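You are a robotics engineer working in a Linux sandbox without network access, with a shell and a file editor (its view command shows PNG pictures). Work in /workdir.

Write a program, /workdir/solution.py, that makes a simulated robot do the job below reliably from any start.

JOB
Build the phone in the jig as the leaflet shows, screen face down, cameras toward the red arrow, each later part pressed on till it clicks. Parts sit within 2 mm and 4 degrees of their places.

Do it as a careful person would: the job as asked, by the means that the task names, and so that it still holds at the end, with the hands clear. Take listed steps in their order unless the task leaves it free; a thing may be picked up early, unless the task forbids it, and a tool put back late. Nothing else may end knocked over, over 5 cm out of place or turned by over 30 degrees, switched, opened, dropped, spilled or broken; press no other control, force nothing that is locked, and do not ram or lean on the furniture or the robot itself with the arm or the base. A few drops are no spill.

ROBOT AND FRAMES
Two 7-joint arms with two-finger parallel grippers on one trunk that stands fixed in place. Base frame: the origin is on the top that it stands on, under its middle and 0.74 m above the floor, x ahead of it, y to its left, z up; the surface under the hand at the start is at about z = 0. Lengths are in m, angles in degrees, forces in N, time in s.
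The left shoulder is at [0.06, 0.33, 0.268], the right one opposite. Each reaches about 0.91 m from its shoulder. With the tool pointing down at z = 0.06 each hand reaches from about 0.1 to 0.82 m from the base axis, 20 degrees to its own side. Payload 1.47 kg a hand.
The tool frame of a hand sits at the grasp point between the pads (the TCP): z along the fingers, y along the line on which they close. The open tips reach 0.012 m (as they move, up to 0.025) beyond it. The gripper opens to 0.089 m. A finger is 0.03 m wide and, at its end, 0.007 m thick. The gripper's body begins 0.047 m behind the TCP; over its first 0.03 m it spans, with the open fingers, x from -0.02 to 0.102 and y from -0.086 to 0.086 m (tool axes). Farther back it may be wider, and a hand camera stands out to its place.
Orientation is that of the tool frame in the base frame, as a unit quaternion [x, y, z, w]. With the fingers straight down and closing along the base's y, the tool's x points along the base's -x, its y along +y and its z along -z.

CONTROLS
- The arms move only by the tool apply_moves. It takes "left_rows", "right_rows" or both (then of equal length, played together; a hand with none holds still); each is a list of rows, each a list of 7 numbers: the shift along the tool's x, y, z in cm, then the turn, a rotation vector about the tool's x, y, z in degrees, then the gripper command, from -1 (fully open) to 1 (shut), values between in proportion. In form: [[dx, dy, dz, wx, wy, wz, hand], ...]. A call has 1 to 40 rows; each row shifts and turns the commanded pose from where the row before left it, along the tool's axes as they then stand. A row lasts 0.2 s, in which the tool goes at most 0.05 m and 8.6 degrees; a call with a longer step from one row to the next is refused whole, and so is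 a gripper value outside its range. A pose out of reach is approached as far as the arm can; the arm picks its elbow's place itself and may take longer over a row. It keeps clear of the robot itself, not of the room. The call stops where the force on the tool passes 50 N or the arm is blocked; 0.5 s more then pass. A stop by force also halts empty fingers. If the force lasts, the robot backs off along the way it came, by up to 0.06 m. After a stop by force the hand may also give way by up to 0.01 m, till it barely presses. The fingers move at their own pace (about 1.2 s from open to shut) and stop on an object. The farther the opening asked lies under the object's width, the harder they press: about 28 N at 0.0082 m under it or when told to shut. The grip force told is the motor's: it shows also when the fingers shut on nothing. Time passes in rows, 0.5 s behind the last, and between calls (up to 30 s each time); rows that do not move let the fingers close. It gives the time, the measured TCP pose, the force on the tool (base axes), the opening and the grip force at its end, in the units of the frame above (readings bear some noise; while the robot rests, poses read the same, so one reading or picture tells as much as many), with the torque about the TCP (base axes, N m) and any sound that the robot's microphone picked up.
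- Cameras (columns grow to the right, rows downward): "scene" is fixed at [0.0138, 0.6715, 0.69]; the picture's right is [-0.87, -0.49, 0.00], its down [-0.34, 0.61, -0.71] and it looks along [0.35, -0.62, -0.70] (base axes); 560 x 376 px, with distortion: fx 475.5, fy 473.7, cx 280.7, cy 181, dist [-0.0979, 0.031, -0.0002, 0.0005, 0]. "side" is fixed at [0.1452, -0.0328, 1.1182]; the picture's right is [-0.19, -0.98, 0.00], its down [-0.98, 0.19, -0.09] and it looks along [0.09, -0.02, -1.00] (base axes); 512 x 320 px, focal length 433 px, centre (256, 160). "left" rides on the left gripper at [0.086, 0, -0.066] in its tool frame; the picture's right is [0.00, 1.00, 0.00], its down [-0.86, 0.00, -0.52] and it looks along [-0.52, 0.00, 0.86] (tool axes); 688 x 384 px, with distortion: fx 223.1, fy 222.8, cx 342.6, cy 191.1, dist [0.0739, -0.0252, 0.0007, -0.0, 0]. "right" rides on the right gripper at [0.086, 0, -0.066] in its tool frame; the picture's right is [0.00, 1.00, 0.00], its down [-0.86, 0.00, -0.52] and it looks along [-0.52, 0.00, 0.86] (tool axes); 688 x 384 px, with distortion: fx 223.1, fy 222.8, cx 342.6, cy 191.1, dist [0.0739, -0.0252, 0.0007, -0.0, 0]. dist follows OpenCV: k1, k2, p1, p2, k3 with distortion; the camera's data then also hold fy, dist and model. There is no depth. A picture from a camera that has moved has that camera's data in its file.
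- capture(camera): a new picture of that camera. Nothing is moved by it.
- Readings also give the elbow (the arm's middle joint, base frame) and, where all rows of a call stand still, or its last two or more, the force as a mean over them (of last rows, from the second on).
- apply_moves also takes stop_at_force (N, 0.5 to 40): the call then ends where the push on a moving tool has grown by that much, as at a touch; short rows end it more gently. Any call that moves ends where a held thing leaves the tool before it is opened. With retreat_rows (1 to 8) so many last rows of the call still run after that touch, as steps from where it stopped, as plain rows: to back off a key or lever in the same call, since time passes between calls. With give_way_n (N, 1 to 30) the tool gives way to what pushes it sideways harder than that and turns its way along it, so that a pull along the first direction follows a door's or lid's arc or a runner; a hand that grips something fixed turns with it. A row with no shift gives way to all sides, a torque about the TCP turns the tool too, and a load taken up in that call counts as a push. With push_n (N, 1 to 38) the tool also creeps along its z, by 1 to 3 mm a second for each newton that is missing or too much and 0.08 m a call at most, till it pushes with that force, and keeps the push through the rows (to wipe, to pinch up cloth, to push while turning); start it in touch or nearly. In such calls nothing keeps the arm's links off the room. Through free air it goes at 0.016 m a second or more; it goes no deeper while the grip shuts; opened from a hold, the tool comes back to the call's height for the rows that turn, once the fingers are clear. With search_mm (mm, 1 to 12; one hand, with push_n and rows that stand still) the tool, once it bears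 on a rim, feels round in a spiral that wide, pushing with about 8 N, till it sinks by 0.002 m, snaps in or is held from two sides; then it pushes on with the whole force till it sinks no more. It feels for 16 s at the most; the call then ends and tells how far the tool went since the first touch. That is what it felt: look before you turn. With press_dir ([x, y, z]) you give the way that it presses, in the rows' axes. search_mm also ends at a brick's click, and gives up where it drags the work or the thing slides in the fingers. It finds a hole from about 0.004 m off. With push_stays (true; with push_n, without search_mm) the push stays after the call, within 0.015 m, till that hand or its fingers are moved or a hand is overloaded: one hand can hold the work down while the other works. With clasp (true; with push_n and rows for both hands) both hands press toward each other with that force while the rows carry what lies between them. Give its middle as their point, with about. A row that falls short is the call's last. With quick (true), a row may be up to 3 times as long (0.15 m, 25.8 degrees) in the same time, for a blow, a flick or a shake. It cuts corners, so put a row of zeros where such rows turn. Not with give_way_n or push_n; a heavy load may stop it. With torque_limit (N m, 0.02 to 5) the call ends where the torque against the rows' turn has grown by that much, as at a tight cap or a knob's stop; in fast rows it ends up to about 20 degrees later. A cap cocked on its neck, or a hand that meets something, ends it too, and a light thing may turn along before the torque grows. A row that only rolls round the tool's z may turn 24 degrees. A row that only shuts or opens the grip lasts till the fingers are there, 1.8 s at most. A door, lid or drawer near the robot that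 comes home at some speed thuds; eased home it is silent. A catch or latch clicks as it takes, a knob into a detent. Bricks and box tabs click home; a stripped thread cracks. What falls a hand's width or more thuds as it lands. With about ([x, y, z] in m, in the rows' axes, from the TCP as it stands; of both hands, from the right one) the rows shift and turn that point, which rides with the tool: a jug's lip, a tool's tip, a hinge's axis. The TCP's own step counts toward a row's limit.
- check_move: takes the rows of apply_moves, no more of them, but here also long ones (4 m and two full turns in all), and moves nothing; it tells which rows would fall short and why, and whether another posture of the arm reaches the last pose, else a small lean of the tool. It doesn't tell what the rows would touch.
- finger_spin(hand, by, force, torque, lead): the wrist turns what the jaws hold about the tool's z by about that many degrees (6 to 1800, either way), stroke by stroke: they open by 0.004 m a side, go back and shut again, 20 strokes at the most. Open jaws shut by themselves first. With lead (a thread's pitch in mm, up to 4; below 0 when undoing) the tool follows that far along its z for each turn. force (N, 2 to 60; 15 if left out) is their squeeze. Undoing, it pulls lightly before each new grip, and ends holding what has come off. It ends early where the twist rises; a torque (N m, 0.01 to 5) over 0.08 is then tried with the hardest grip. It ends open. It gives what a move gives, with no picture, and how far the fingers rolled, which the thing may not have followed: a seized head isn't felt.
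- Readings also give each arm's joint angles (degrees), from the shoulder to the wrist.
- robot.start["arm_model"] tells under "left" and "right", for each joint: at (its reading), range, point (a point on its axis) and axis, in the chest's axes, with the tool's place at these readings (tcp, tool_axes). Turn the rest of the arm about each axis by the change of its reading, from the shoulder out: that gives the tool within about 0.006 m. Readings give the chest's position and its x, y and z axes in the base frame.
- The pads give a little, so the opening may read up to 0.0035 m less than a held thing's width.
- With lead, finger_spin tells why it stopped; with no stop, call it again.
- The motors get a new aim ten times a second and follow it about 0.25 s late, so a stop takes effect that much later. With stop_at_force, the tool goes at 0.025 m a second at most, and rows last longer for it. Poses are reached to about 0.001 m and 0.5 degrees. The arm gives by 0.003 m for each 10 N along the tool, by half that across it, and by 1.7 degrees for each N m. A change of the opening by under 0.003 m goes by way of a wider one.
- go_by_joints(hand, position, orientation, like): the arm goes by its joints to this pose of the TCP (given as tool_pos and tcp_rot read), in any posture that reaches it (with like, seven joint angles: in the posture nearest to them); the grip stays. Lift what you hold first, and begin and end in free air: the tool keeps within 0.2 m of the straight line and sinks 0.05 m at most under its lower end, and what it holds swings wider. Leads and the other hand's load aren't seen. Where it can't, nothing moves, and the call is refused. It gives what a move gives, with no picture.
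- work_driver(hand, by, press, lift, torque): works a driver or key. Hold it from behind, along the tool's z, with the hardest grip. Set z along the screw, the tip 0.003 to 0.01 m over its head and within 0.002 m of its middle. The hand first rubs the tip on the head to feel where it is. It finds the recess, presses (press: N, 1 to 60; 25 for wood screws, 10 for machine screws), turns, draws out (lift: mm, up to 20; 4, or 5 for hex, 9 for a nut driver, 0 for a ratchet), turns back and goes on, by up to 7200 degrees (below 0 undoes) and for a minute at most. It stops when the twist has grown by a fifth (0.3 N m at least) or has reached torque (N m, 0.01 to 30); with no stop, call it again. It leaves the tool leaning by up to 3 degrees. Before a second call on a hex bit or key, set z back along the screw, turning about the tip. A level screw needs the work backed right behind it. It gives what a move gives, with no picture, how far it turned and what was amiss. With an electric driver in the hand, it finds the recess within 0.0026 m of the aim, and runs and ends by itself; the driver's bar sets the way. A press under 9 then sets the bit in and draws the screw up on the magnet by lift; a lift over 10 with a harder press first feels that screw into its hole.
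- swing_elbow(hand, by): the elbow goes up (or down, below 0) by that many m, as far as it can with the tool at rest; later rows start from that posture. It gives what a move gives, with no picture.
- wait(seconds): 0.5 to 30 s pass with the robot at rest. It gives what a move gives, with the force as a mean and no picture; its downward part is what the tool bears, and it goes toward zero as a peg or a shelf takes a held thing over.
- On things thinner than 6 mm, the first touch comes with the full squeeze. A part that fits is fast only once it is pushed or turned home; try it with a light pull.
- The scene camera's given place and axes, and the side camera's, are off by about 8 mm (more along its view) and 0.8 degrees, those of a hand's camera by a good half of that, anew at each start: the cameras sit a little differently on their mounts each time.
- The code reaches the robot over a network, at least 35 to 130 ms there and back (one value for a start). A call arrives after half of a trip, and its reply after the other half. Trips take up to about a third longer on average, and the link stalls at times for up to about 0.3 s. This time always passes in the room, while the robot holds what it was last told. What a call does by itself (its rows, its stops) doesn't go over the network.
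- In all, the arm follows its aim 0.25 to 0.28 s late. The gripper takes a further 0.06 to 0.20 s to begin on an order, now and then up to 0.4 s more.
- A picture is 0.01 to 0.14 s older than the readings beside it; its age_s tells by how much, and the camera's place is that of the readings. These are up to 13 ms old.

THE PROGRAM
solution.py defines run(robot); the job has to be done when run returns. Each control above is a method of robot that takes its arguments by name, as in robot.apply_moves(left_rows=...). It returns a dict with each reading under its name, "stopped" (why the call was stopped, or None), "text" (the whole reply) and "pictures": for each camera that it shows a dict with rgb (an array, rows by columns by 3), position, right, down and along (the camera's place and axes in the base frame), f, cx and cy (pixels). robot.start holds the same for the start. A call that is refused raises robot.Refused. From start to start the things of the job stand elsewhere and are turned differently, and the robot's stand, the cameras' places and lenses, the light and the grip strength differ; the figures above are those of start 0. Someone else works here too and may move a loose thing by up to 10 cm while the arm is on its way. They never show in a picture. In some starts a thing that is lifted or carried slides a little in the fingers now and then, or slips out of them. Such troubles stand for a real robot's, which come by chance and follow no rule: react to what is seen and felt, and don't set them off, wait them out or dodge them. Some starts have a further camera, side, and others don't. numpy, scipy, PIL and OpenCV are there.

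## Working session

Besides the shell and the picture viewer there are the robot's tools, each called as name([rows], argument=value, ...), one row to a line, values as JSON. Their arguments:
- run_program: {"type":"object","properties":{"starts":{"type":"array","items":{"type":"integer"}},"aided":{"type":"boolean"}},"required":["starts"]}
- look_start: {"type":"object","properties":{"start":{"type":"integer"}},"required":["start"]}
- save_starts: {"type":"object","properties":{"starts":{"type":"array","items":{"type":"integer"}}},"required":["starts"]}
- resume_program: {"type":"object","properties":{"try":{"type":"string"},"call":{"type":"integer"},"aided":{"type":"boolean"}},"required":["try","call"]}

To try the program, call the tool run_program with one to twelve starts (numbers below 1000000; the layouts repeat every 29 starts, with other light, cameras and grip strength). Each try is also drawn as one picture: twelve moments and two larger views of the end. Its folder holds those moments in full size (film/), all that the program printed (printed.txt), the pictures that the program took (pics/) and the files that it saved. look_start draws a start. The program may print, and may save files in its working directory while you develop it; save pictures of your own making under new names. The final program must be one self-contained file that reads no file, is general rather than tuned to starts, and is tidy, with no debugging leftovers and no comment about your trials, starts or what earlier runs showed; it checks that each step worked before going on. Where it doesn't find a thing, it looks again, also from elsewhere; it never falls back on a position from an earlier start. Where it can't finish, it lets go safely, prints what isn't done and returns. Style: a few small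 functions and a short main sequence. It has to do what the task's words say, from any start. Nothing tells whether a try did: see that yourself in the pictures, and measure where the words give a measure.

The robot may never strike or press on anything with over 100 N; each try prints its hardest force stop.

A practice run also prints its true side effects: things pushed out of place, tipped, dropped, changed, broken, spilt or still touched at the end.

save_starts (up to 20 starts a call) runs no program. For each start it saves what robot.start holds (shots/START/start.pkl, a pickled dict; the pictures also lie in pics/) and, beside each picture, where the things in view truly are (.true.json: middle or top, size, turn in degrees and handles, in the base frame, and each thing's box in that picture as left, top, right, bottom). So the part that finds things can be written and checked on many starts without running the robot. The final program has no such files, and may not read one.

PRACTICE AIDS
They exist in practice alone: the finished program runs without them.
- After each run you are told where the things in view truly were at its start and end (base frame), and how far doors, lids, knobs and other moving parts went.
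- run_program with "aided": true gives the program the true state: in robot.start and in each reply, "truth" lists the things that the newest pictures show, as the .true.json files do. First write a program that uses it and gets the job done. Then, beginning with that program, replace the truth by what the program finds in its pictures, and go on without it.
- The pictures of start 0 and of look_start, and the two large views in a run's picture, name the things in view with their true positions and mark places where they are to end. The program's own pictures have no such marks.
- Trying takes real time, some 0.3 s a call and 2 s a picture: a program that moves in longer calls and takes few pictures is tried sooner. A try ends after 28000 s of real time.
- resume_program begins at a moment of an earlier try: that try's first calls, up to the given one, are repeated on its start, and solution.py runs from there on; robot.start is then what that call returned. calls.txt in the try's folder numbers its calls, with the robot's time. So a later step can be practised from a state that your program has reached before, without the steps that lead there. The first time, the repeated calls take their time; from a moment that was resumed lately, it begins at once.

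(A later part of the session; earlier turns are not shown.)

View /workdir/v/scenes0.png

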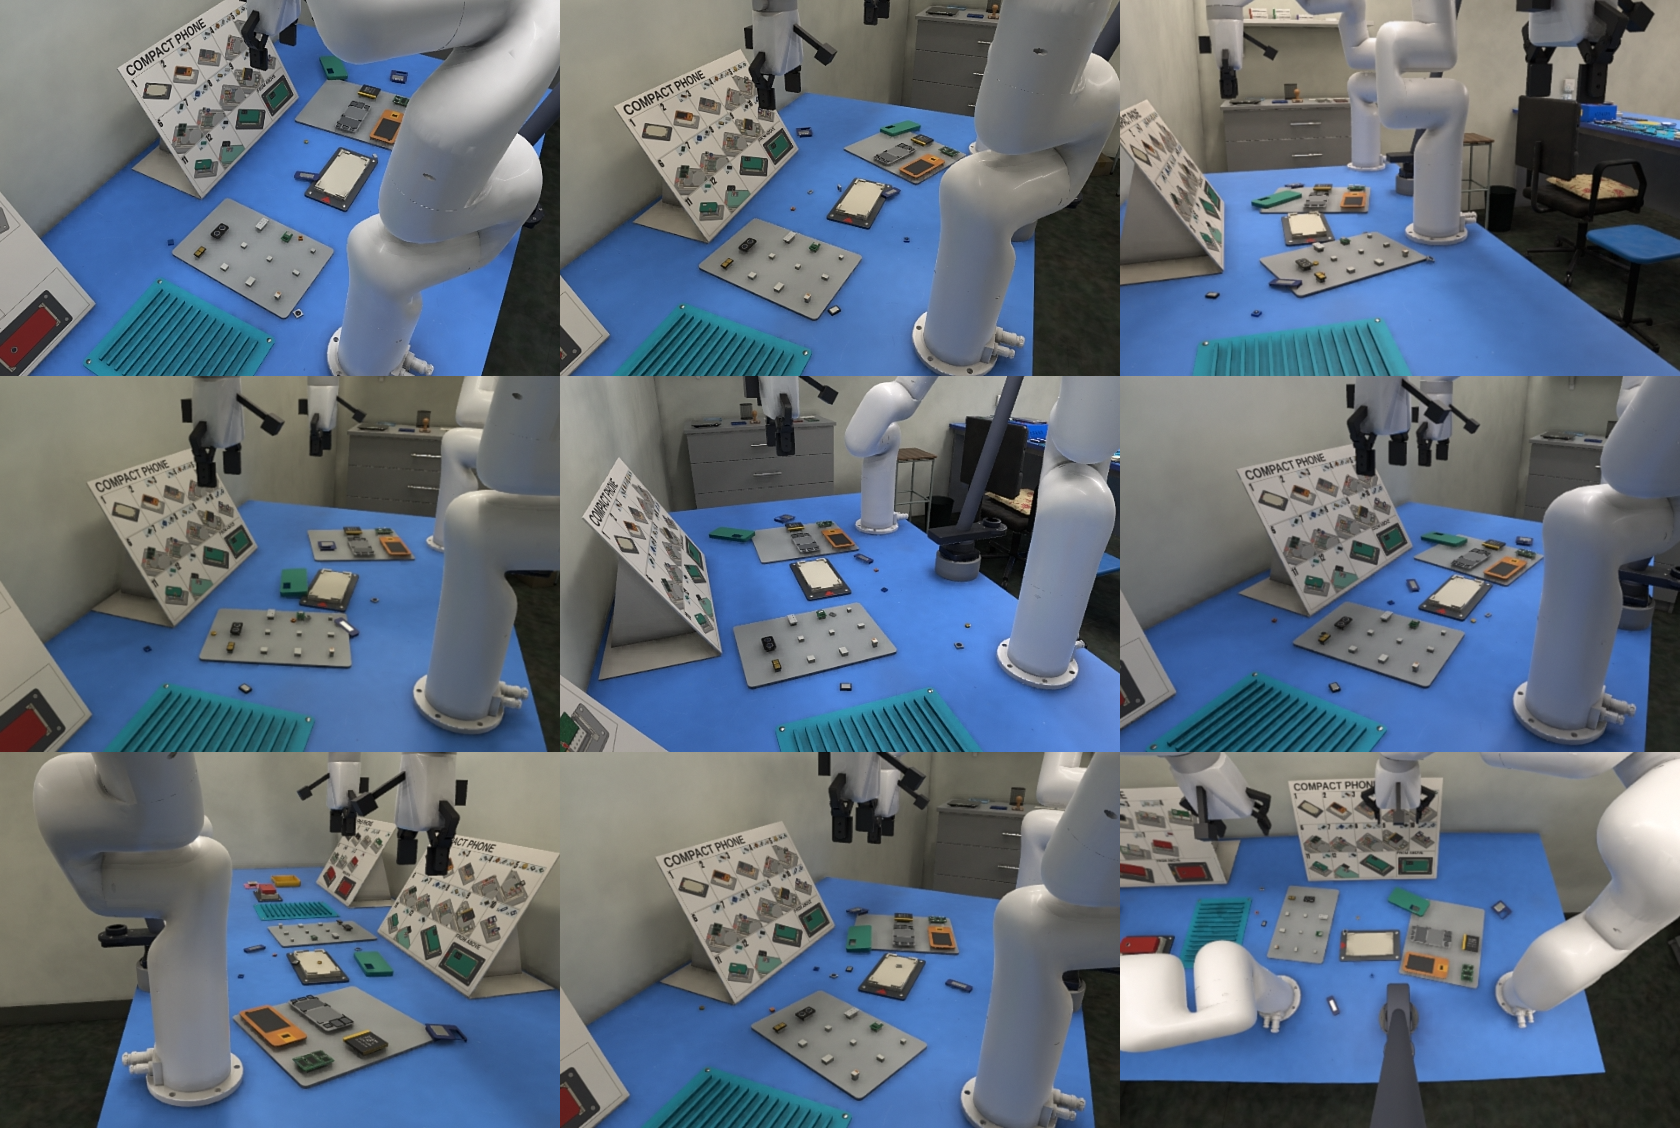

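```bash
cd /workdir; cat > dev_list2.py <<'E'
import json,glob,sys,collections
P=collections.defaultdict(list)
for s in range(29):
    T={}
    for f in glob.glob(f'shots/{s}/pics/*.true.json'):
        for t in json.load(open(f))['things']: T[t['name']]=t
    for n,t in T.items(): P[n].append((s,t))
for n,L in P.items():
    print('==',n,L[0][1]['size'])
    print('  '+' | '.join('%d:%.0f,%.0f,%.0f y%d%s'%(s,*[1000*c for c in t['centre']],t['yaw'],' T%d'%t['tilt'] if t['tilt'] else '') for s,t in L))
E
python3 dev_list2.py
```

```text
== touch screen [0.124, 0.058, 0.003]
  0:237,-226,14 y-87 | 1:220,-165,14 y-115 | 2:182,80,14 y-104 | 3:204,-249,14 y-70 | 4:206,-256,14 y-90 | 5:263,-92,14 y-99 | 6:178,-227,14 y-70 | 7:259,-183,14 y-74 | 8:147,-79,14 y-103 | 9:144,-55,14 y-66 | 10:244,-151,14 y-89 | 11:278,-164,14 y-90 | 12:283,-65,14 y-92 | 13:269,-166,14 y-83 | 14:244,-161,14 y-64 | 15:209,-187,14 y-90 | 16:303,-197,14 y-95 | 17:247,-80,14 y-89 | 18:251,-128,14 y-93 | 19:202,-83,14 y-95 | 20:185,-167,14 y-79 | 21:211,-218,14 y-90 | 22:251,-167,14 y-91 | 23:234,-228,14 y-88 | 24:213,-70,14 y-102 | 25:235,-184,14 y-88 | 26:290,-168,14 y-88 | 27:190,-207,14 y-93 | 28:177,-214,14 y-86
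== phone chassis [0.121, 0.055, 0.003]
  0:327,-222,15 y-87 | 1:301,-203,15 y-115 | 2:269,57,15 y-104 | 3:289,-218,15 y-70 | 4:296,-255,15 y-90 | 5:352,-106,15 y-99 | 6:263,-196,15 y-70 | 7:345,-158,15 y-74 | 8:235,-98,15 y-103 | 9:226,-19,15 y-66 | 10:334,-150,15 y-89 | 11:368,-164,15 y-90 | 12:373,-68,15 y-92 | 13:358,-155,15 y-83 | 14:325,-122,15 y-64 | 15:299,-186,15 y-90 | 16:392,-205,15 y-95 | 17:337,-78,15 y-89 | 18:341,-133,15 y-93 | 19:292,-90,15 y-95 | 20:273,-150,15 y-79 | 21:301,-217,15 y-90 | 22:341,-169,15 y-91 | 23:324,-225,15 y-88 | 24:301,-90,15 y-102 | 25:325,-181,15 y-88 | 26:380,-164,15 y-88 | 27:280,-211,15 y-93 | 28:267,-207,15 y-86
== headphone socket [0.01, 0.008, 0.005]
  0:233,307,16 y-93 | 1:296,341,16 y-96 | 2:159,435,16 y-70 | 3:258,275,16 y-77 | 4:294,204,16 y-88 | 5:271,350,16 y-88 | 6:287,313,16 y-86 | 7:270,360,16 y-110 | 8:207,353,16 y-97 | 10:280,305,16 y-86 | 11:279,266,16 y-92 | 12:301,364,16 y-87 | 13:286,309,16 y-89 | 14:265,407,16 y-90 | 15:273,315,16 y-90 | 16:270,306,16 y-92 | 17:185,414,16 y-88 | 18:306,309,16 y-98 | 19:168,347,16 y-89 | 20:232,348,16 y-86 | 21:247,250,16 y-92 | 22:199,266,16 y-80 | 23:223,265,16 y-90 | 24:298,472,16 y-97 | 25:273,315,16 y-90 | 26:242,278,16 y-85 | 27:278,300,16 y-90 | 28:288,340,16 y-86
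== earpiece [0.008, 0.013, 0.004]
  0:229,-119,2 y47 T180 | 1:435,37,2 y160 | 3:325,176,12 y-38 T38 | 4:332,91,8 y-142 | 5:232,123,2 y160 | 6:314,125,4 y164 T90 | 7:308,12,16 y-71 | 8:419,444,2 y-179 | 9:424,246,2 y-178 | 11:204,228,2 y-50 | 12:128,243,2 y71 | 13:216,-20,2 y91 | 14:56,410,2 y-156 | 15:459,317,8 y-109 | 16:157,234,2 y110 | 17:377,325,8 y43 | 18:524,318,4 y-66 T90 | 20:368,83,2 y-49 | 21:269,162,8 y126 | 22:393,161,8 y145 | 23:414,168,8 y98 | 25:440,297,8 y101 | 26:502,94,2 y105 | 27:493,275,8 y151
== selfie camera [0.008, 0.008, 0.005]
  0:260,175,8 y123 | 1:440,113,2 y-88 | 2:312,475,8 y-123 | 3:350,190,8 y-96 | 4:175,-64,2 y11 | 6:239,118,2 y-124 | 7:476,246,2 y-31 T180 | 8:330,443,2 y-175 | 9:479,195,2 y-112 | 11:168,142,2 y108 | 12:311,33,2 y-151 | 15:382,139,2 y-114 | 16:142,14,2 y165 | 17:398,79,2 y150 | 18:496,371,2 y138 | 19:264,286,8 y130 | 20:594,332,2 y1 | 21:418,152,8 y96 | 22:485,393,2 y-107 | 23:286,-35,16 y-104 | 24:334,154,16 y10 | 25:437,-45,2 y-46 | 26:425,176,8 y80 | 27:384,219,8 y145 | 28:498,317,8 y-69
== port board [0.02, 0.015, 0.005]
  0:282,188,15 y-93 | 1:339,219,15 y-96 | 2:251,345,15 y-70 | 3:340,176,15 y-77 | 4:354,90,15 y-88 | 5:332,237,15 y-88 | 6:352,202,15 y-86 | 7:282,231,15 y-110 | 8:248,231,15 y-97 | 9:291,409,15 y-88 | 10:345,194,15 y-86 | 11:331,148,15 y-92 | 12:362,251,15 y-87 | 13:344,195,15 y-89 | 14:320,291,15 y-90 | 15:329,199,15 y-90 | 16:322,188,15 y-92 | 17:245,300,15 y-88 | 18:346,186,15 y-98 | 19:227,232,15 y-89 | 20:296,236,15 y-86 | 21:299,132,15 y-92 | 22:274,161,15 y-80 | 23:279,149,15 y-90 | 24:340,351,15 y-97 | 25:329,199,15 y-90 | 26:307,167,15 y-85 | 27:333,184,15 y-90 | 28:352,228,15 y-86
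== loudspeaker [0.018, 0.013, 0.005]
  0:163,158,2 y-59 | 1:249,339,2 y58 | 2:481,494,2 y-27 | 3:364,394,2 y154 | 4:371,279,2 y161 | 5:357,441,2 y-33 | 6:271,37,12 y-66 T30 | 7:407,43,2 y98 | 8:291,412,2 y169 | 9:496,287,2 y-43 | 10:402,289,8 y-14 | 11:492,60,2 y-139 | 12:234,380,2 y-139 | 13:379,-23,2 y-110 | 14:498,363,7 y88 T90 | 15:135,253,2 y-79 | 16:363,279,8 y-154 | 17:191,456,2 y167 | 18:430,328,2 y-175 | 19:47,416,2 y66 | 20:197,235,2 y-85 | 21:265,318,2 y99 | 22:206,172,8 y23 | 23:465,90,2 y123 | 24:497,359,8 y-39 | 25:407,139,2 y126 | 26:557,264,2 y101 | 27:175,121,2 y3 | 28:399,96,2 y-177
== vibration motor [0.009, 0.009, 0.004]
  0:387,-89,2 y-126 | 2:316,427,8 y11 | 3:472,278,8 y72 | 5:250,157,2 y-153 | 6:319,20,16 y-118 | 8:305,120,2 y-118 | 9:411,279,2 y150 | 10:392,-21,2 y-125 | 12:198,219,2 y-134 | 14:202,198,2 y4 | 15:312,-51,8 y-35 | 16:414,46,2 y68 | 17:294,212,8 y-102 | 18:191,269,2 y-90 | 19:322,299,8 y39 | 20:351,275,8 y-1 | 22:333,21,16 y-22 | 24:430,398,8 y108 | 25:344,380,2 y8 | 26:217,329,5 y119 T90 | 27:298,-42,8 y12 | 28:363,324,8 y-147
== mainboard [0.032, 0.048, 0.004]
  0:242,-343,15 y-87 | 1:170,-271,15 y-115 | 2:153,-34,15 y-104 | 3:244,-359,15 y-70 | 4:207,-373,15 y-90 | 5:245,-208,15 y-99 | 6:218,-337,15 y-70 | 7:292,-295,15 y-74 | 8:121,-193,15 y-103 | 9:191,-162,15 y-66 | 10:245,-268,15 y-89 | 11:278,-281,15 y-90 | 12:280,-182,15 y-92 | 13:283,-282,15 y-83 | 14:296,-266,15 y-64 | 15:210,-304,15 y-90 | 16:292,-314,15 y-95 | 17:250,-197,15 y-89 | 18:245,-245,15 y-93 | 19:193,-199,15 y-95 | 20:208,-282,15 y-79 | 21:212,-335,15 y-90 | 22:248,-284,15 y-91 | 23:237,-345,15 y-88 | 24:188,-185,15 y-102 | 25:239,-301,15 y-88 | 26:295,-284,15 y-88 | 27:184,-324,15 y-93 | 28:185,-330,15 y-86
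== wide camera [0.013, 0.013, 0.004]
  0:190,314,2 y151 | 1:377,2,7 y135 T90 | 2:118,456,5 y84 T25 | 3:216,52,2 y-116 | 4:155,248,2 y169 | 5:454,341,8 y-65 | 6:440,125,2 y19 | 7:426,83,2 y-105 | 8:256,155,8 y86 | 9:167,298,2 y23 | 10:173,196,2 y-115 | 11:449,237,8 y-34 | 12:397,167,2 y120 | 13:125,233,2 y162 | 14:302,466,2 y114 | 15:213,401,2 y15 | 16:280,52,16 y-84 | 17:255,417,8 y20 | 18:422,82,2 y138 | 19:440,429,2 y-127 | 20:186,86,2 y-48 | 21:151,206,2 y-138 | 22:438,91,2 y-128 | 23:190,77,2 y164 | 24:343,305,2 y-96 T180 | 25:592,326,2 y-16 | 26:418,51,2 y101 | 27:494,373,2 y-174 | 28:294,-22,16 y-66
== zoom camera [0.011, 0.011, 0.004]
  0:468,300,2 y-47 T180 | 1:187,122,2 y104 | 2:416,566,2 y-122 | 3:562,352,2 y60 | 4:195,26,2 y-150 | 5:418,172,2 y-118 | 6:152,6,2 y-19 | 7:473,69,2 y-81 | 9:422,160,2 y82 | 10:489,188,8 y81 | 11:207,99,2 y-28 | 12:540,445,2 y48 | 13:316,140,2 y-94 | 14:450,238,2 y-64 | 15:171,88,2 y-141 | 16:205,295,2 y-18 | 17:251,386,8 y-98 | 18:462,270,8 y133 | 20:430,90,2 y-112 | 21:451,49,2 y-20 | 22:134,263,2 y-159 | 23:325,88,2 y163 | 24:442,149,2 y148 | 25:471,242,8 y136 | 26:435,92,2 y-139 | 27:174,337,2 y-58 | 28:425,168,2 y69
== chip shield [0.027, 0.013, 0.003]
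  0:338,185,15 y-93 | 1:394,213,15 y-96 | 2:304,365,15 y-70 | 3:394,189,15 y-77 | 4:410,92,15 y-88 | 5:388,239,15 y-88 | 6:408,206,15 y-86 | 7:335,212,15 y-110 | 8:304,224,15 y-97 | 9:347,411,15 y-88 | 10:401,198,15 y-86 | 11:386,146,15 y-92 | 12:417,253,15 y-87 | 13:400,196,15 y-89 | 14:376,291,15 y-90 | 15:385,199,15 y-90 | 16:378,187,15 y-92 | 17:301,302,15 y-88 | 18:401,179,15 y-98 | 19:283,234,15 y-89 | 20:352,241,15 y-86 | 21:355,130,15 y-92 | 22:329,170,15 y-80 | 23:335,149,15 y-90 | 24:396,344,15 y-97 | 25:385,199,15 y-90 | 26:363,171,15 y-85 | 27:389,183,15 y-90 | 28:408,232,15 y-86
== card reader [0.022, 0.011, 0.003]
  0:400,297,15 y-93 | 1:463,323,15 y-96 | 2:317,493,15 y-70 | 3:422,314,15 y-77 | 4:462,210,15 y-88 | 5:439,357,15 y-88 | 6:455,326,15 y-86 | 7:428,301,15 y-110 | 8:374,332,15 y-97 | 9:398,529,15 y-88 | 10:448,318,15 y-86 | 11:447,259,15 y-92 | 12:468,372,15 y-87 | 13:454,313,15 y-89 | 14:433,406,15 y-90 | 15:441,315,15 y-90 | 16:438,301,15 y-92 | 17:353,421,15 y-88 | 18:473,286,15 y-97 | 19:336,351,15 y-89 | 20:399,360,15 y-86 | 21:415,244,15 y-92 | 22:365,294,15 y-80 | 23:391,265,15 y-90 | 24:465,453,15 y-97 | 25:441,315,15 y-90 | 26:409,291,15 y-85 | 27:446,299,15 y-90 | 28:456,351,15 y-86
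== pouch battery [0.046, 0.048, 0.006]
  0:332,-339,16 y-87 | 1:252,-309,16 y-115 | 2:240,-56,16 y-104 | 3:329,-328,16 y-70 | 4:297,-372,16 y-90 | 5:334,-222,16 y-99 | 6:302,-306,16 y-70 | 7:378,-270,16 y-74 | 8:209,-213,16 y-103 | 9:273,-126,16 y-66 | 10:335,-267,16 y-89 | 11:368,-281,16 y-90 | 12:370,-184,16 y-92 | 13:372,-271,16 y-83 | 14:377,-227,16 y-64 | 15:300,-303,16 y-90 | 16:382,-322,16 y-95 | 17:340,-195,16 y-89 | 18:335,-250,16 y-93 | 19:282,-207,16 y-95 | 20:296,-265,16 y-79 | 21:302,-334,16 y-90 | 22:338,-286,16 y-91 | 23:327,-342,16 y-88 | 24:276,-204,16 y-102 | 25:329,-298,16 y-88 | 26:385,-281,16 y-88 | 27:274,-328,16 y-93 | 28:275,-324,16 y-86
== board cover [0.044, 0.053, 0.007]
  0:296,-467,4 y-166 | 1:591,-250,4 y-147 | 2:310,-124,7 y17 T7 | 3:374,-199,10 y19 | 4:304,-478,4 y-56 | 5:277,-320,4 y11 | 6:439,-290,7 y-96 T7 | 7:514,-282,7 y61 T7 | 8:324,-326,4 y127 | 9:231,149,4 y-22 | 10:517,-259,4 y169 | 11:205,-368,4 y81 | 12:78,-201,4 y-153 | 13:607,-270,4 y-177 | 14:468,-221,7 y40 T7 | 15:195,-59,4 y-120 | 16:489,-61,4 y-22 | 17:140,-106,4 y69 | 18:184,-340,4 y143 | 19:33,-160,4 y-113 | 20:414,-272,7 y-171 T7 | 21:409,-293,10 y152 | 22:384,-412,4 y136 | 23:399,-128,7 y-3 T7 | 24:590,-145,4 y-34 | 25:455,-109,4 y39 | 26:156,-204,4 y-69 | 27:348,-353,10 y-41 | 28:553,-318,4 y163
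== speaker cover [0.019, 0.053, 0.006]
  0:329,18,6 y-79 T7 | 1:261,-23,6 y-23 T7 | 2:371,489,6 y54 T7 | 3:251,180,6 y51 T7 | 4:181,-131,3 y23 | 5:415,82,3 y-140 | 6:199,167,3 y116 | 7:180,22,3 y-104 | 8:39,176,3 y-63 | 9:315,575,6 y-174 T7 | 10:278,399,5 y-30 T3 | 11:422,-34,3 y7 | 12:347,457,3 y-26 | 13:250,67,6 y-46 T7 | 14:372,420,10 y-100 T7 | 15:590,291,3 y10 | 16:476,95,3 y-16 | 17:131,125,3 y104 | 18:487,63,3 y139 | 19:79,109,3 y-169 | 20:382,26,3 y151 | 21:354,22,3 y14 | 22:624,307,3 y-114 | 23:386,99,6 y-153 T7 | 24:114,401,3 y-103 | 25:485,195,6 y-105 T7 | 26:157,335,3 y89 | 27:510,295,6 y84 T7 | 28:186,309,3 y-153
== back shell [0.124, 0.058, 0.011]
  1:331,-375,10 y-120 T5 | 2:364,18,12 y-139 | 4:473,-387,9 y-42 T3 | 5:469,-202,11 y165 T5 | 7:440,-101,11 y-71 T6 | 8:354,-37,10 y59 T4 | 9:349,-32,12 y-62 | 10:218,-399,6 y-20 | 11:489,-162,12 y82 | 13:437,98,6 y-21 | 14:447,160,6 y169 | 19:455,-259,6 y-129 | 21:405,-89,9 y-85 T3 | 23:87,-133,6 y148 | 24:418,4,9 y59 T3 | 28:404,-17,9 y-58 T4
== camera bezel [0.035, 0.02, 0.004]
  10:452,260,15 y-86 | 13:455,255,15 y-89 | 19:337,293,15 y-89
```

look_start(start=7)

```text
time: 0.0
left_tool_pos: [0.3575, 0.1605, 0.3236]
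left_tcp_rot: [0.0, 1.0, 0.0, 0.0]
left_force: [0.4, 0.0, 0.1]
left_torque: [-0.02, 0.03, 0.02]
left_grip_width: 0.0888
left_gripper_force: 0.1
left_joint angles: [61.6, -29.9, -24.5, 126.3, -12.1, 81.5, -138.1]
left_elbow: [0.0282, 0.4349, 0.5459]
right_tool_pos: [0.4236, -0.1862, 0.2482]
right_tcp_rot: [0.0, 1.0, 0.0, 0.0]
right_force: [-0.4, -1.0, 0.6]
right_torque: [-0.04, 0.04, 0.0]
right_grip_width: 0.0888
right_gripper_force: 0.0
right_joint angles: [81.7, -27.5, -51.9, 129.0, -22.8, 70.4, -138.9]
right_elbow: [0.0876, -0.444, 0.5441]
chest position: [0.0, 0.0, 0.268]
chest axes: [[1.0, 0.0004, 0.0], [-0.0004, 1.0, 0.0], [0.0, 0.0, 1.0]]
pictures: runs/003_start7/pics/000_scene.png, runs/003_start7/pics/000_right.png, runs/003_start7/pics/000_left.png, runs/003_start7/pics/000_side.png
```

```bash
cd /workdir; cat > devlib.py <<'E'
import json,glob,pickle,os
import numpy as np, cv2
def load(path):
    path=path[:-4] if path.endswith('.png') else path
    c=json.load(open(path+'.json'))
    c={k:(np.array(v,float) if isinstance(v,list) else v) for k,v in c.items()}
    c['rgb']=cv2.imread(path+'.png')[:,:,::-1].copy()
    return c
def K(c): return np.array([[c['f'],0,c['cx']],[0,c.get('fy',c['f']),c['cy']],[0,0,1.]])
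def D(c): return np.array(c.get('dist',np.zeros(5)),float)
def Rc(c): return np.array([c['right'],c['down'],c['along']])
def rays(c,uv):
    n=cv2.undistortPoints(np.array(uv,float).reshape(-1,1,2),K(c),D(c)).reshape(-1,2)
    return np.c_[n,np.ones(len(n))]@Rc(c)
def onz(c,uv,z):
    r=rays(c,uv); t=(z-c['position'][2])/r[:,2]
    return c['position']+r*t[:,None]
def proj(c,P):
    q=(np.asarray(P,float)-c['position'])@Rc(c).T
    x=q[...,0]/q[...,2]; y=q[...,1]/q[...,2]; d=D(c); r2=x*x+y*y
    k=1+d[0]*r2+d[1]*r2*r2+d[4]*r2**3
    xd=x*k+2*d[2]*x*y+d[3]*(r2+2*x*x); yd=y*k+d[2]*(r2+2*y*y)+2*d[3]*x*y
    return np.stack([c['f']*xd+c['cx'],c.get('fy',c['f'])*yd+c['cy']],-1)
def tri(obs):
    A=np.zeros((3,3));b=np.zeros(3)
    for c,uv in obs:
        r=rays(c,[uv])[0]; r/=np.linalg.norm(r); M=np.eye(3)-np.outer(r,r); A+=M; b+=M@c['position']
    return np.linalg.solve(A,b)
def save(name,rgb,scale=1):
    im=np.clip(rgb,0,255).astype(np.uint8)
    if scale!=1: im=cv2.resize(im,None,fx=scale,fy=scale,interpolation=cv2.INTER_CUBIC)
    cv2.imwrite('/workdir/v/'+name+'.png',im[:,:,::-1] if im.ndim==3 else im)
def grid(ims,n):
    h=max(i.shape[0] for i in ims); w=max(i.shape[1] for i in ims)
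    ims=[np.pad(i,((0,h-i.shape[0]),(0,w-i.shape[1]),(0,0))) for i in ims]
    while len(ims)%n: ims.append(ims[0]*0)
    return np.vstack([np.hstack(ims[k:k+n]) for k in range(0,len(ims),n)])
E
python3 - <<'E'
from devlib import *
L=load('shots/0/pics/000_left');R=load('shots/0/pics/000_right');S=load('shots/0/pics/000_scene')
print(onz(L,[(182,179),(418,178)],0), onz(R,[(474,149)],0), onz(S,[(203,197)],0))
print(tri([(L,(182,179)),(R,(474,149))]))
print(tri([(L,(418,178)),(S,(203,197))]))
print(tri([(L,(469,383)),(S,(121,75))]))
print(onz(S,[(132,167),(118,66)],0))
print(onz(R,[(245,247),(173,0)],0))
for s in range(29):
    st=pickle.load(open(f'shots/{s}/start.pkl','rb'))
    print(s,st['left_tool_pos'],st['right_tool_pos'],st['left_joint angles'],st['right_joint angles'],list(st['pictures']),st['pictures']['left']['f'],st['pictures']['left']['rgb'].shape, st['arm_model']['left']['point'][0], st['chest position'])
E
```

```text
[[ 0.49747913 -0.24463686  0.        ]
 [ 0.49513169  0.18316611  0.        ]] [[ 0.4911027  -0.24202328  0.        ]] [[0.47424061 0.17463084 0.        ]]
[ 0.4932333  -0.24235188  0.00212672]
[0.48062403 0.17757203 0.00734428]
[0.6125658  0.18379472 0.25235737]
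[[ 0.6621419   0.17792041  0.        ]
 [ 0.99041632 -0.12208095  0.        ]]
[[ 0.69553918 -0.63480243  0.        ]
 [ 0.32039307 -0.62660959  0.        ]]
0 [0.3892, 0.0445, 0.2997] [0.4534, -0.4411, 0.2629] [40.4, -8.4, 0.6, 114.3, 0.1, 74.1, -139.1] [-66.7, -19.0, 45.4, 124.3, 14.3, 69.9, 152.0] ['scene', 'right', 'left', 'side'] 223.1 (384, 688, 3) [0.06, 0.33, 0.0] [-0.0001, 0.0001, 0.268]
1 [0.4474, 0.1182, 0.2628] [0.385, -0.2566, 0.3476] [40.7, -6.7, -11.5, 118.4, -1.4, 68.2, -150.1] [74.7, -42.7, -40.9, 122.1, -26.4, 92.4, -139.1] ['scene', 'right', 'left', 'side'] 223.1 (384, 688, 3) [0.06, 0.33, 0.0] [-0.0001, 0.0, 0.268]
2 [0.0679, 0.7306, 0.317] [0.4548, 0.0863, 0.2831] [-86.7, -15.3, -1.8, 118.1, -0.5, 77.2, 91.6] [42.8, 19.4, 4.6, 83.0, -1.6, 77.7, -132.5] ['scene', 'right', 'left', 'side'] 223.1 (384, 688, 3) [0.06, 0.33, 0.0] [-0.0, 0.0, 0.2681]
3 [0.4691, 0.2236, 0.2852] [0.4055, -0.2231, 0.2607] [75.5, -19.3, -53.4, 118.4, -16.0, 74.0, -151.8] [77.4, -36.7, -48.7, 131.9, -27.5, 76.0, -137.8] ['scene', 'right', 'left', 'side'] 223.1 (384, 688, 3) [0.06, 0.33, 0.0] [0.0001, -0.0, 0.2681]
4 [0.3904, -0.0292, 0.3112] [0.3402, -0.4759, 0.3492] [43.0, 1.7, 4.5, 101.3, -0.1, 77.0, -132.5] [-55.8, -34.1, 20.0, 125.6, 11.1, 86.9, 140.3] ['scene', 'right', 'left', 'side'] 223.1 (384, 688, 3) [0.06, 0.33, 0.0] [-0.0002, -0.0001, 0.2679]
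5 [0.3908, 0.2479, 0.2959] [0.4759, -0.1318, 0.24] [35.5, -28.5, -17.4, 131.3, -8.4, 76.3, -157.8] [20.4, -2.1, 5.1, 117.4, 0.2, 64.7, -154.7] ['scene', 'right', 'left', 'side'] 223.1 (384, 688, 3) [0.06, 0.33, 0.0] [0.0001, -0.0001, 0.2679]
6 [0.4148, 0.2054, 0.2764] [0.4012, -0.2307, 0.2639] [37.9, -20.5, -16.1, 128.6, -5.9, 71.3, -155.3] [76.4, -38.4, -47.9, 132.4, -28.2, 77.2, -137.8] ['scene', 'right', 'left', 'side'] 223.1 (384, 688, 3) [0.06, 0.33, 0.0] [0.0, 0.0001, 0.268]
7 [0.3575, 0.1605, 0.3236] [0.4236, -0.1862, 0.2482] [61.6, -29.9, -24.5, 126.3, -12.1, 81.5, -138.1] [81.7, -27.5, -51.9, 129.0, -22.8, 70.4, -138.9] ['scene', 'right', 'left', 'side'] 223.1 (384, 688, 3) [0.06, 0.33, 0.0] [0.0, 0.0, 0.268]
8 [0.3415, 0.3125, 0.3492] [0.4628, -0.007, 0.25] [71.2, -56.7, -37.0, 127.5, -30.9, 101.2, -137.9] [25.2, 8.4, 14.4, 103.5, -2.2, 68.4, -139.7] ['scene', 'right', 'left', 'side'] 223.1 (384, 688, 3) [0.06, 0.33, 0.0] [-0.0001, 0.0001, 0.268]
9 [0.4788, 0.4474, 0.3186] [0.4623, -0.0198, 0.3341] [-49.3, -10.2, 30.7, 111.3, 5.3, 77.5, 159.8] [27.7, 5.9, 10.6, 92.6, -1.1, 81.6, -141.5] ['scene', 'right', 'left', 'side'] 223.1 (384, 688, 3) [0.06, 0.33, 0.0] [-0.0001, 0.0003, 0.2679]
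10 [0.4419, 0.1371, 0.2738] [0.4515, -0.3771, 0.3143] [40.2, -9.7, -12.5, 119.6, -2.2, 69.9, -151.4] [-60.7, -24.6, 44.1, 119.1, 17.2, 79.6, 157.6] ['scene', 'right', 'left', 'side'] 223.1 (384, 688, 3) [0.06, 0.33, 0.0] [-0.0, -0.0001, 0.268]
11 [0.4492, 0.1112, 0.24] [0.4277, -0.1765, 0.2677] [27.1, -4.8, 2.2, 120.3, 0.2, 64.5, -150.7] [82.1, -25.7, -50.9, 125.2, -20.7, 72.8, -139.5] ['scene', 'right', 'left', 'side'] 223.1 (384, 688, 3) [0.06, 0.33, 0.0] [0.0001, 0.0001, 0.268]
12 [0.5078, 0.3936, 0.2442] [0.3814, -0.0891, 0.3446] [-93.4, -22.5, 76.4, 117.6, 23.4, 69.7, 153.5] [45.1, -15.0, -7.0, 113.3, -1.8, 81.7, -141.5] ['scene', 'right', 'left', 'side'] 223.1 (384, 688, 3) [0.06, 0.33, 0.0] [-0.0001, -0.0, 0.268]
13 [0.3564, 0.1624, 0.3268] [0.4487, -0.1132, 0.255] [53.4, -28.8, -18.4, 126.2, -8.9, 81.5, -141.5] [28.9, -5.6, 0.3, 118.7, 0.0, 66.9, -150.9] ['scene', 'right', 'left', 'side'] 223.1 (384, 688, 3) [0.06, 0.33, 0.0] [0.0001, -0.0, 0.268]
14 [0.3866, 0.254, 0.318] [0.3855, -0.0687, 0.3427] [81.0, -47.8, -45.4, 126.4, -32.0, 91.1, -133.9] [37.1, -11.9, 1.5, 110.7, 0.3, 81.1, -141.5] ['scene', 'right', 'left', 'side'] 223.1 (384, 688, 3) [0.06, 0.33, 0.0] [-0.0, -0.0001, 0.2679]
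15 [0.411, 0.2124, 0.2804] [0.3607, -0.1522, 0.3294] [37.7, -21.8, -16.4, 128.9, -6.3, 72.1, -155.7] [60.4, -27.9, -23.2, 124.3, -10.7, 81.8, -138.7] ['scene', 'right', 'left', 'side'] 223.1 (384, 688, 3) [0.06, 0.33, 0.0] [-0.0002, 0.0001, 0.2679]
16 [0.4603, 0.0496, 0.2192] [0.3497, -0.303, 0.3492] [26.8, 4.2, 8.5, 113.5, -0.7, 62.3, -144.4] [72.8, -54.9, -38.1, 126.5, -30.8, 100.0, -137.4] ['scene', 'right', 'left', 'side'] 223.1 (384, 688, 3) [0.06, 0.33, 0.0] [-0.0002, 0.0, 0.268]
17 [0.4245, 0.1843, 0.2916] [0.4443, -0.1304, 0.282] [39.0, -17.3, -15.0, 123.5, -4.6, 73.3, -154.1] [54.2, -9.6, -24.8, 117.4, -4.3, 71.4, -149.0] ['scene', 'right', 'left', 'side'] 223.1 (384, 688, 3) [0.06, 0.33, 0.0] [0.0, -0.0, 0.2679]
18 [0.3693, 0.1299, 0.3364] [0.3592, -0.1559, 0.3349] [53.8, -22.5, -16.8, 120.2, -6.4, 81.4, -140.8] [59.6, -28.4, -22.5, 123.9, -10.6, 82.8, -139.1] ['scene', 'right', 'left', 'side'] 223.1 (384, 688, 3) [0.06, 0.33, 0.0] [-0.0001, -0.0003, 0.268]
19 [0.4557, 0.2409, 0.2986] [0.3713, -0.1245, 0.3122] [72.4, -24.2, -50.1, 119.4, -18.8, 77.3, -150.8] [49.7, -21.3, -13.6, 123.6, -5.0, 77.2, -141.9] ['scene', 'right', 'left', 'side'] 223.1 (384, 688, 3) [0.06, 0.33, 0.0] [0.0001, -0.0, 0.2679]
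20 [0.3851, 0.2572, 0.3491] [0.3795, -0.0969, 0.3146] [58.6, -35.3, -32.5, 122.7, -18.0, 88.2, -148.2] [50.9, -16.7, -12.8, 119.4, -3.7, 77.0, -140.5] ['scene', 'right', 'left', 'side'] 223.1 (384, 688, 3) [0.06, 0.33, 0.0] [-0.0, -0.0, 0.268]
21 [0.4424, 0.1358, 0.281] [0.4085, -0.2172, 0.2541] [41.0, -9.7, -13.0, 118.3, -2.3, 71.1, -151.1] [77.6, -34.7, -49.2, 132.1, -26.7, 74.1, -138.2] ['scene', 'right', 'left', 'side'] 223.1 (384, 688, 3) [0.06, 0.33, 0.0] [0.0, 0.0, 0.268]
22 [0.4353, 0.1577, 0.2577] [0.4363, -0.1542, 0.2679] [39.4, -12.2, -13.6, 124.6, -3.1, 67.3, -152.7] [83.2, -20.1, -51.5, 122.3, -16.5, 71.3, -141.1] ['scene', 'right', 'left', 'side'] 223.1 (384, 688, 3) [0.06, 0.33, 0.0] [-0.0001, -0.0002, 0.2679]
23 [0.3852, 0.0706, 0.2883] [0.442, -0.4344, 0.3257] [39.8, -12.0, -1.1, 119.8, -0.2, 72.3, -141.2] [-69.2, -24.1, 43.8, 117.0, 16.7, 81.3, 149.4] ['scene', 'right', 'left', 'side'] 223.1 (384, 688, 3) [0.06, 0.33, 0.0] [-0.0001, -0.0001, 0.2681]
24 [0.4708, 0.4109, 0.2805] [0.4535, -0.0921, 0.2636] [-56.6, -15.5, 40.9, 120.2, 10.6, 71.9, 159.9] [25.4, -3.1, 5.6, 114.6, 0.3, 68.5, -149.1] ['scene', 'right', 'left', 'side'] 223.1 (384, 688, 3) [0.06, 0.33, 0.0] [-0.0, -0.0001, 0.268]
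25 [0.379, 0.0985, 0.3146] [0.456, -0.1806, 0.2712] [43.9, -16.6, -6.8, 119.6, -2.0, 76.9, -142.2] [102.7, -35.3, -66.3, 118.9, -32.7, 79.0, -132.0] ['scene', 'right', 'left', 'side'] 223.1 (384, 688, 3) [0.06, 0.33, 0.0] [0.0002, 0.0001, 0.2681]
26 [0.3707, 0.1261, 0.3434] [0.4148, -0.2057, 0.2631] [61.0, -22.6, -22.1, 118.4, -8.4, 82.8, -138.5] [79.5, -32.6, -49.7, 129.4, -25.2, 74.6, -138.2] ['scene', 'right', 'left', 'side'] 223.1 (384, 688, 3) [0.06, 0.33, 0.0] [0.0003, 0.0, 0.268]
27 [0.3547, 0.1663, 0.3271] [0.3676, -0.135, 0.3392] [61.7, -31.1, -24.6, 126.4, -12.6, 82.5, -138.1] [60.6, -24.4, -22.3, 120.4, -9.1, 82.5, -138.7] ['scene', 'right', 'left', 'side'] 223.1 (384, 688, 3) [0.06, 0.33, 0.0] [0.0, -0.0001, 0.2681]
28 [0.4203, 0.1936, 0.2752] [0.4329, -0.1642, 0.3038] [38.4, -18.5, -15.5, 127.2, -5.1, 70.8, -154.6] [82.7, -23.1, -49.4, 118.3, -17.8, 77.8, -140.4] ['scene', 'right', 'left', 'side'] 223.1 (384, 688, 3) [0.06, 0.33, 0.0] [0.0001, 0.0, 0.268]
```

```bash
cd /workdir; ls -R runs | head -30; python3 - <<'E'
from devlib import *
ims=[cv2.imread(f'runs/003_start7/pics/000_{c}.png')[:,:,::-1] for c in ('scene','side','left','right')]
save('a',grid(ims,2),1.3)
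E
```

```text
runs:
003_start7

runs/003_start7:
pics

runs/003_start7/pics:
000_left.json
000_left.png
000_right.json
000_right.png
000_scene.json
000_scene.png
000_side.json
000_side.png
```

View /workdir/v/a.png

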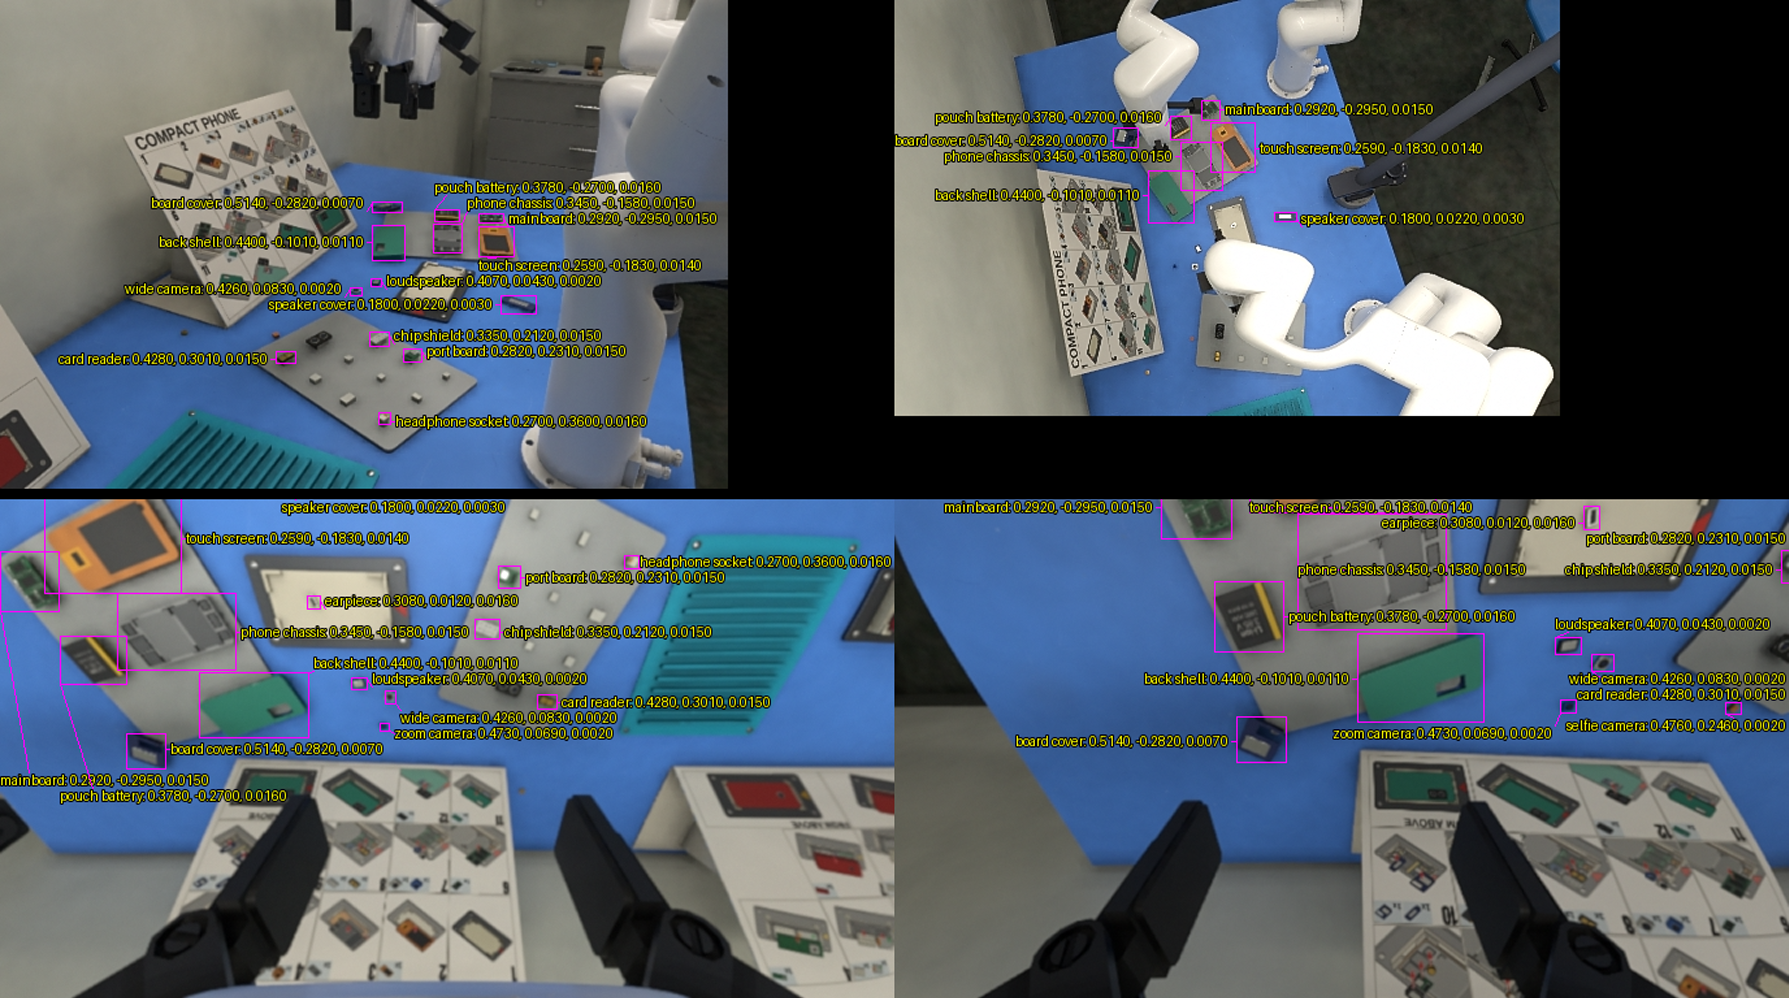

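```bash
cd /workdir; cat > solution.py <<'E'
import numpy as np, time, os, sys
from scipy.spatial.transform import Rotation as Rot

def down(yaw=0.0, pitch=0.0):
    """fingers down; yaw about z; pitch leans the fingers forward"""
    return (Rot.from_euler('z',yaw,degrees=True)*Rot.from_euler('y',180-pitch,degrees=True)).as_matrix()

class Arm:
    def __init__(s,robot,h):
        s.robot,s.h=robot,h; s.grip=-1.0; s.read(robot.start)
    def read(s,r):
        s.p=np.array(r[s.h+'_tool_pos']); s.R=Rot.from_quat(r[s.h+'_tcp_rot']).as_matrix(); s.r=r
    def rows(s,p,R,step=0.045,turn=8):
        w=Rot.from_matrix(s.R.T@R).as_rotvec()
        n=int(max(1,np.ceil(np.linalg.norm(p-s.p)/step),np.ceil(np.degrees(np.linalg.norm(w))/turn)))
        out=[]
        for i in range(n):
            Ri=s.R@Rot.from_rotvec(w*i/n).as_matrix()
            out.append([*(Ri.T@(p-s.p)/n*100),*np.degrees(w/n),s.grip])
        return [[float(v) for v in r] for r in out]
    def go(s,p,R=None,**k):
        p=np.array(p,float); R=s.R if R is None else R
        t=time.time()
        r=s.robot.apply_moves(**{s.h+'_rows':s.rows(p,R)},**k); s.read(r)
        print(s.h,'go',p.round(4),'err',((s.p-p)*1000).round(1),np.degrees(Rot.from_matrix(R.T@s.R).as_rotvec()).round(2),r['stopped'],list(r['pictures']),r['time'],round(time.time()-t,2))
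        return r

def run(robot):
    print(os.getcwd(),os.listdir('.'),sys.version,[m for m in dir(robot) if not m.startswith('__')])
    L=Arm(robot,'left')
    base=np.array([0.492,0,0.0]); up=np.array([0.45,0,0.893]); nrm=np.array([-0.893,0,0.45])
    R=down(0,42)
    cam=np.array([0.086,0,-0.066])
    first=True
    for hgt in (0.205,0.125,0.06):
        for y in (0.13,0.05,-0.03,-0.11,-0.19)[::1 if hgt!=0.125 else -1]:
            c=base+up*(hgt-0.012)+nrm*0.125+[0,y,0]
            r=L.go(c-R@cam,R,)
            if first: print(r['text']); first=False
            t=time.time(); r=robot.capture(camera='left'); print(list(r), time.time()-t)
    L.go([0.33,0.0,0.15],down())
    for p in [(0.35,0.0,0.06),(0.30,0.0,0.06),(0.27,-0.22,0.06),(0.36,-0.22,0.06),(0.36,0.2,0.06),(0.42,0.27,0.06)]:
        L.go(p,down()); robot.capture(camera='left')
E
```

```text
(no output)
```

run_program(starts=[0])

```text
start 0: the program ran to its end; ended at 30 s after 43 calls; force stops 0; side effects: none; picture: runs/004_start0/film.png
truly, at the start (base frame, m): touch screen middle [0.237, -0.226, 0.014], turned -87.0 degrees; phone chassis middle [0.327, -0.222, 0.015], turned -87.0 degrees; headphone socket middle [0.233, 0.307, 0.016], turned -93.0 degrees; earpiece middle [0.229, -0.119, 0.002], turned 47.0 degrees; selfie camera middle [0.26, 0.175, 0.008], turned 123.0 degrees; port board middle [0.282, 0.188, 0.015], turned -93.0 degrees; loudspeaker middle [0.163, 0.158, 0.002], turned -59.0 degrees; vibration motor middle [0.387, -0.089, 0.002], turned -126.0 degrees; mainboard middle [0.242, -0.343, 0.015], turned -87.0 degrees; wide camera middle [0.19, 0.314, 0.002], turned 151.0 degrees; zoom camera middle [0.468, 0.3, 0.002], turned -47.0 degrees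; chip shield middle [0.338, 0.185, 0.015], turned -93.0 degrees; card reader middle [0.4, 0.297, 0.015], turned -93.0 degrees; pouch battery middle [0.332, -0.339, 0.016], turned -87.0 degrees; board cover middle [0.296, -0.467, 0.004], turned -166.0 degrees; speaker cover middle [0.329, 0.018, 0.006], turned -79.0 degrees
truly, at the end (base frame, m): touch screen middle [0.237, -0.226, 0.014], turned -87.0 degrees; phone chassis middle [0.327, -0.222, 0.015], turned -87.0 degrees; headphone socket middle [0.233, 0.307, 0.016], turned -93.0 degrees; port board middle [0.282, 0.188, 0.015], turned -93.0 degrees; loudspeaker middle [0.163, 0.158, 0.002], turned -59.0 degrees; vibration motor middle [0.387, -0.089, 0.002], turned -126.0 degrees; mainboard middle [0.242, -0.343, 0.015], turned -87.0 degrees; wide camera middle [0.19, 0.314, 0.002], turned 151.0 degrees; zoom camera middle [0.468, 0.3, 0.002], turned -47.0 degrees; chip shield middle [0.338, 0.185, 0.015], turned -93.0 degrees; card reader middle [0.4, 0.297, 0.015], turned -93.0 degrees; pouch battery middle [0.332, -0.339, 0.016], turned -87.0 degrees; board cover middle [0.296, -0.467, 0.004], turned -166.0 degrees; speaker cover middle [0.329, 0.018, 0.006], turned -79.0 degrees; back shell middle [0.471, -0.415, 0.009], turned -53.0 degrees; camera bezel middle [0.397, 0.239, 0.015], turned -93.0 degrees
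  0.8] [-0.23  0.06 -0.28] None [] 3.9 1.06
['stopped', 'text', 'taken', 'pictures'] 1.3356099128723145
left go [ 0.5753 -0.11    0.2371] err [-1.3 -1.3 -1.8] [-0.3   0.06 -0.13] None [] 5.0 1.03
['stopped', 'text', 'taken', 'pictures'] 1.4796123504638672
left go [ 0.5753 -0.19    0.2371] err [-0.7  0.5  0.9] [ 0.25 -0.31  0.02] None [] 6.0 0.93
['stopped', 'text', 'taken', 'pictures'] 1.669875144958496
left go [ 0.5393 -0.19    0.1657] err [0.4 0.5 0.3] [-0.02 -0.31  0.25] None [] 7.0 0.93
['stopped', 'text', 'taken', 'pictures'] 1.4898765087127686
left go [ 0.5393 -0.11    0.1657] err [-2.1  0.  -0.7] [ 0.47  0.27 -0.06] None [] 8.1 1.06
['stopped', 'text', 'taken', 'pictures'] 1.4931831359863281
left go [ 0.5393 -0.03    0.1657] err [0.  1.  0.2] [-0.08 -0.09 -0.21] None [] 9.2 1.11
['stopped', 'text', 'taken', 'pictures'] 1.3668715953826904
left go [0.5393 0.05   0.1657] err [ 0.8 -1.3  0.4] [-0.39  0.06  0.27] None [] 11.1 1.74
['stopped', 'text', 'taken', 'pictures'] 1.6780169010162354
left go [0.5393 0.13   0.1657] err [-0.5 -1.6  0.6] [0.26 0.27 0.02] None [] 12.2 1.0
['stopped', 'text', 'taken', 'pictures'] 1.3568763732910156
left go [0.51   0.13   0.1076] err [ 1.2 -0.7  1. ] [ 0.15 -0.31  0.07] None [] 13.3 0.97
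['stopped', 'text', 'taken', 'pictures'] 1.346299648284912
left go [0.51   0.05   0.1076] err [ 0.5  1.7 -1.1] [-0.19  0.06 -0.17] None [] 15.1 1.48
['stopped', 'text', 'taken', 'pictures'] 1.4782249927520752
left go [ 0.51   -0.03    0.1076] err [-0.4 -0.3 -0.5] [-0.04  0.16 -0.11] None [] 16.3 0.91
['stopped', 'text', 'taken', 'pictures'] 1.584317922592163
left go [ 0.51   -0.11    0.1076] err [-0.2  0.7 -0.9] [-0.07 -0.2   0.15] None [] 17.5 1.11
['stopped', 'text', 'taken', 'pictures'] 1.3960552215576172
left go [ 0.51   -0.19    0.1076] err [ 0.4 -0.2 -0. ] [-0.04  0.27 -0.11] None [] 19.6 1.71
['stopped', 'text', 'taken', 'pictures'] 1.3790335655212402
left go [0.33 0.   0.15] err [ 0.2 -0.1  0. ] [ 0.34 -0.34  0.23] None [] 21.4 1.95
left go [0.35 0.   0.06] err [-0.3  1.4  0. ] [-0.34  0.23  0.23] None [] 22.6 1.4
left go [0.3  0.   0.06] err [ 0.3 -0.3  0.1] [-0.23  0.11 -0.34] None [] 23.6 0.99
left go [ 0.27 -0.22  0.06] err [ 0.3  0.5 -0.5] [ 0.23 -0.23 -0.  ] None [] 25.2 1.47
left go [ 0.36 -0.22  0.06] err [-1.8  1.5 -0.6] [0.   0.34 0.  ] None [] 26.3 0.95
left go [0.36 0.2  0.06] err [-0.5 -0.4  0.4] [ 0.34 -0.11  0.11] None [] 28.9 2.16
left go [0.42 0.27 0.06] err [ 2.  -0.6  1.8] [-0.34 -0.11  0.  ] None [] 30.4 1.17
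```

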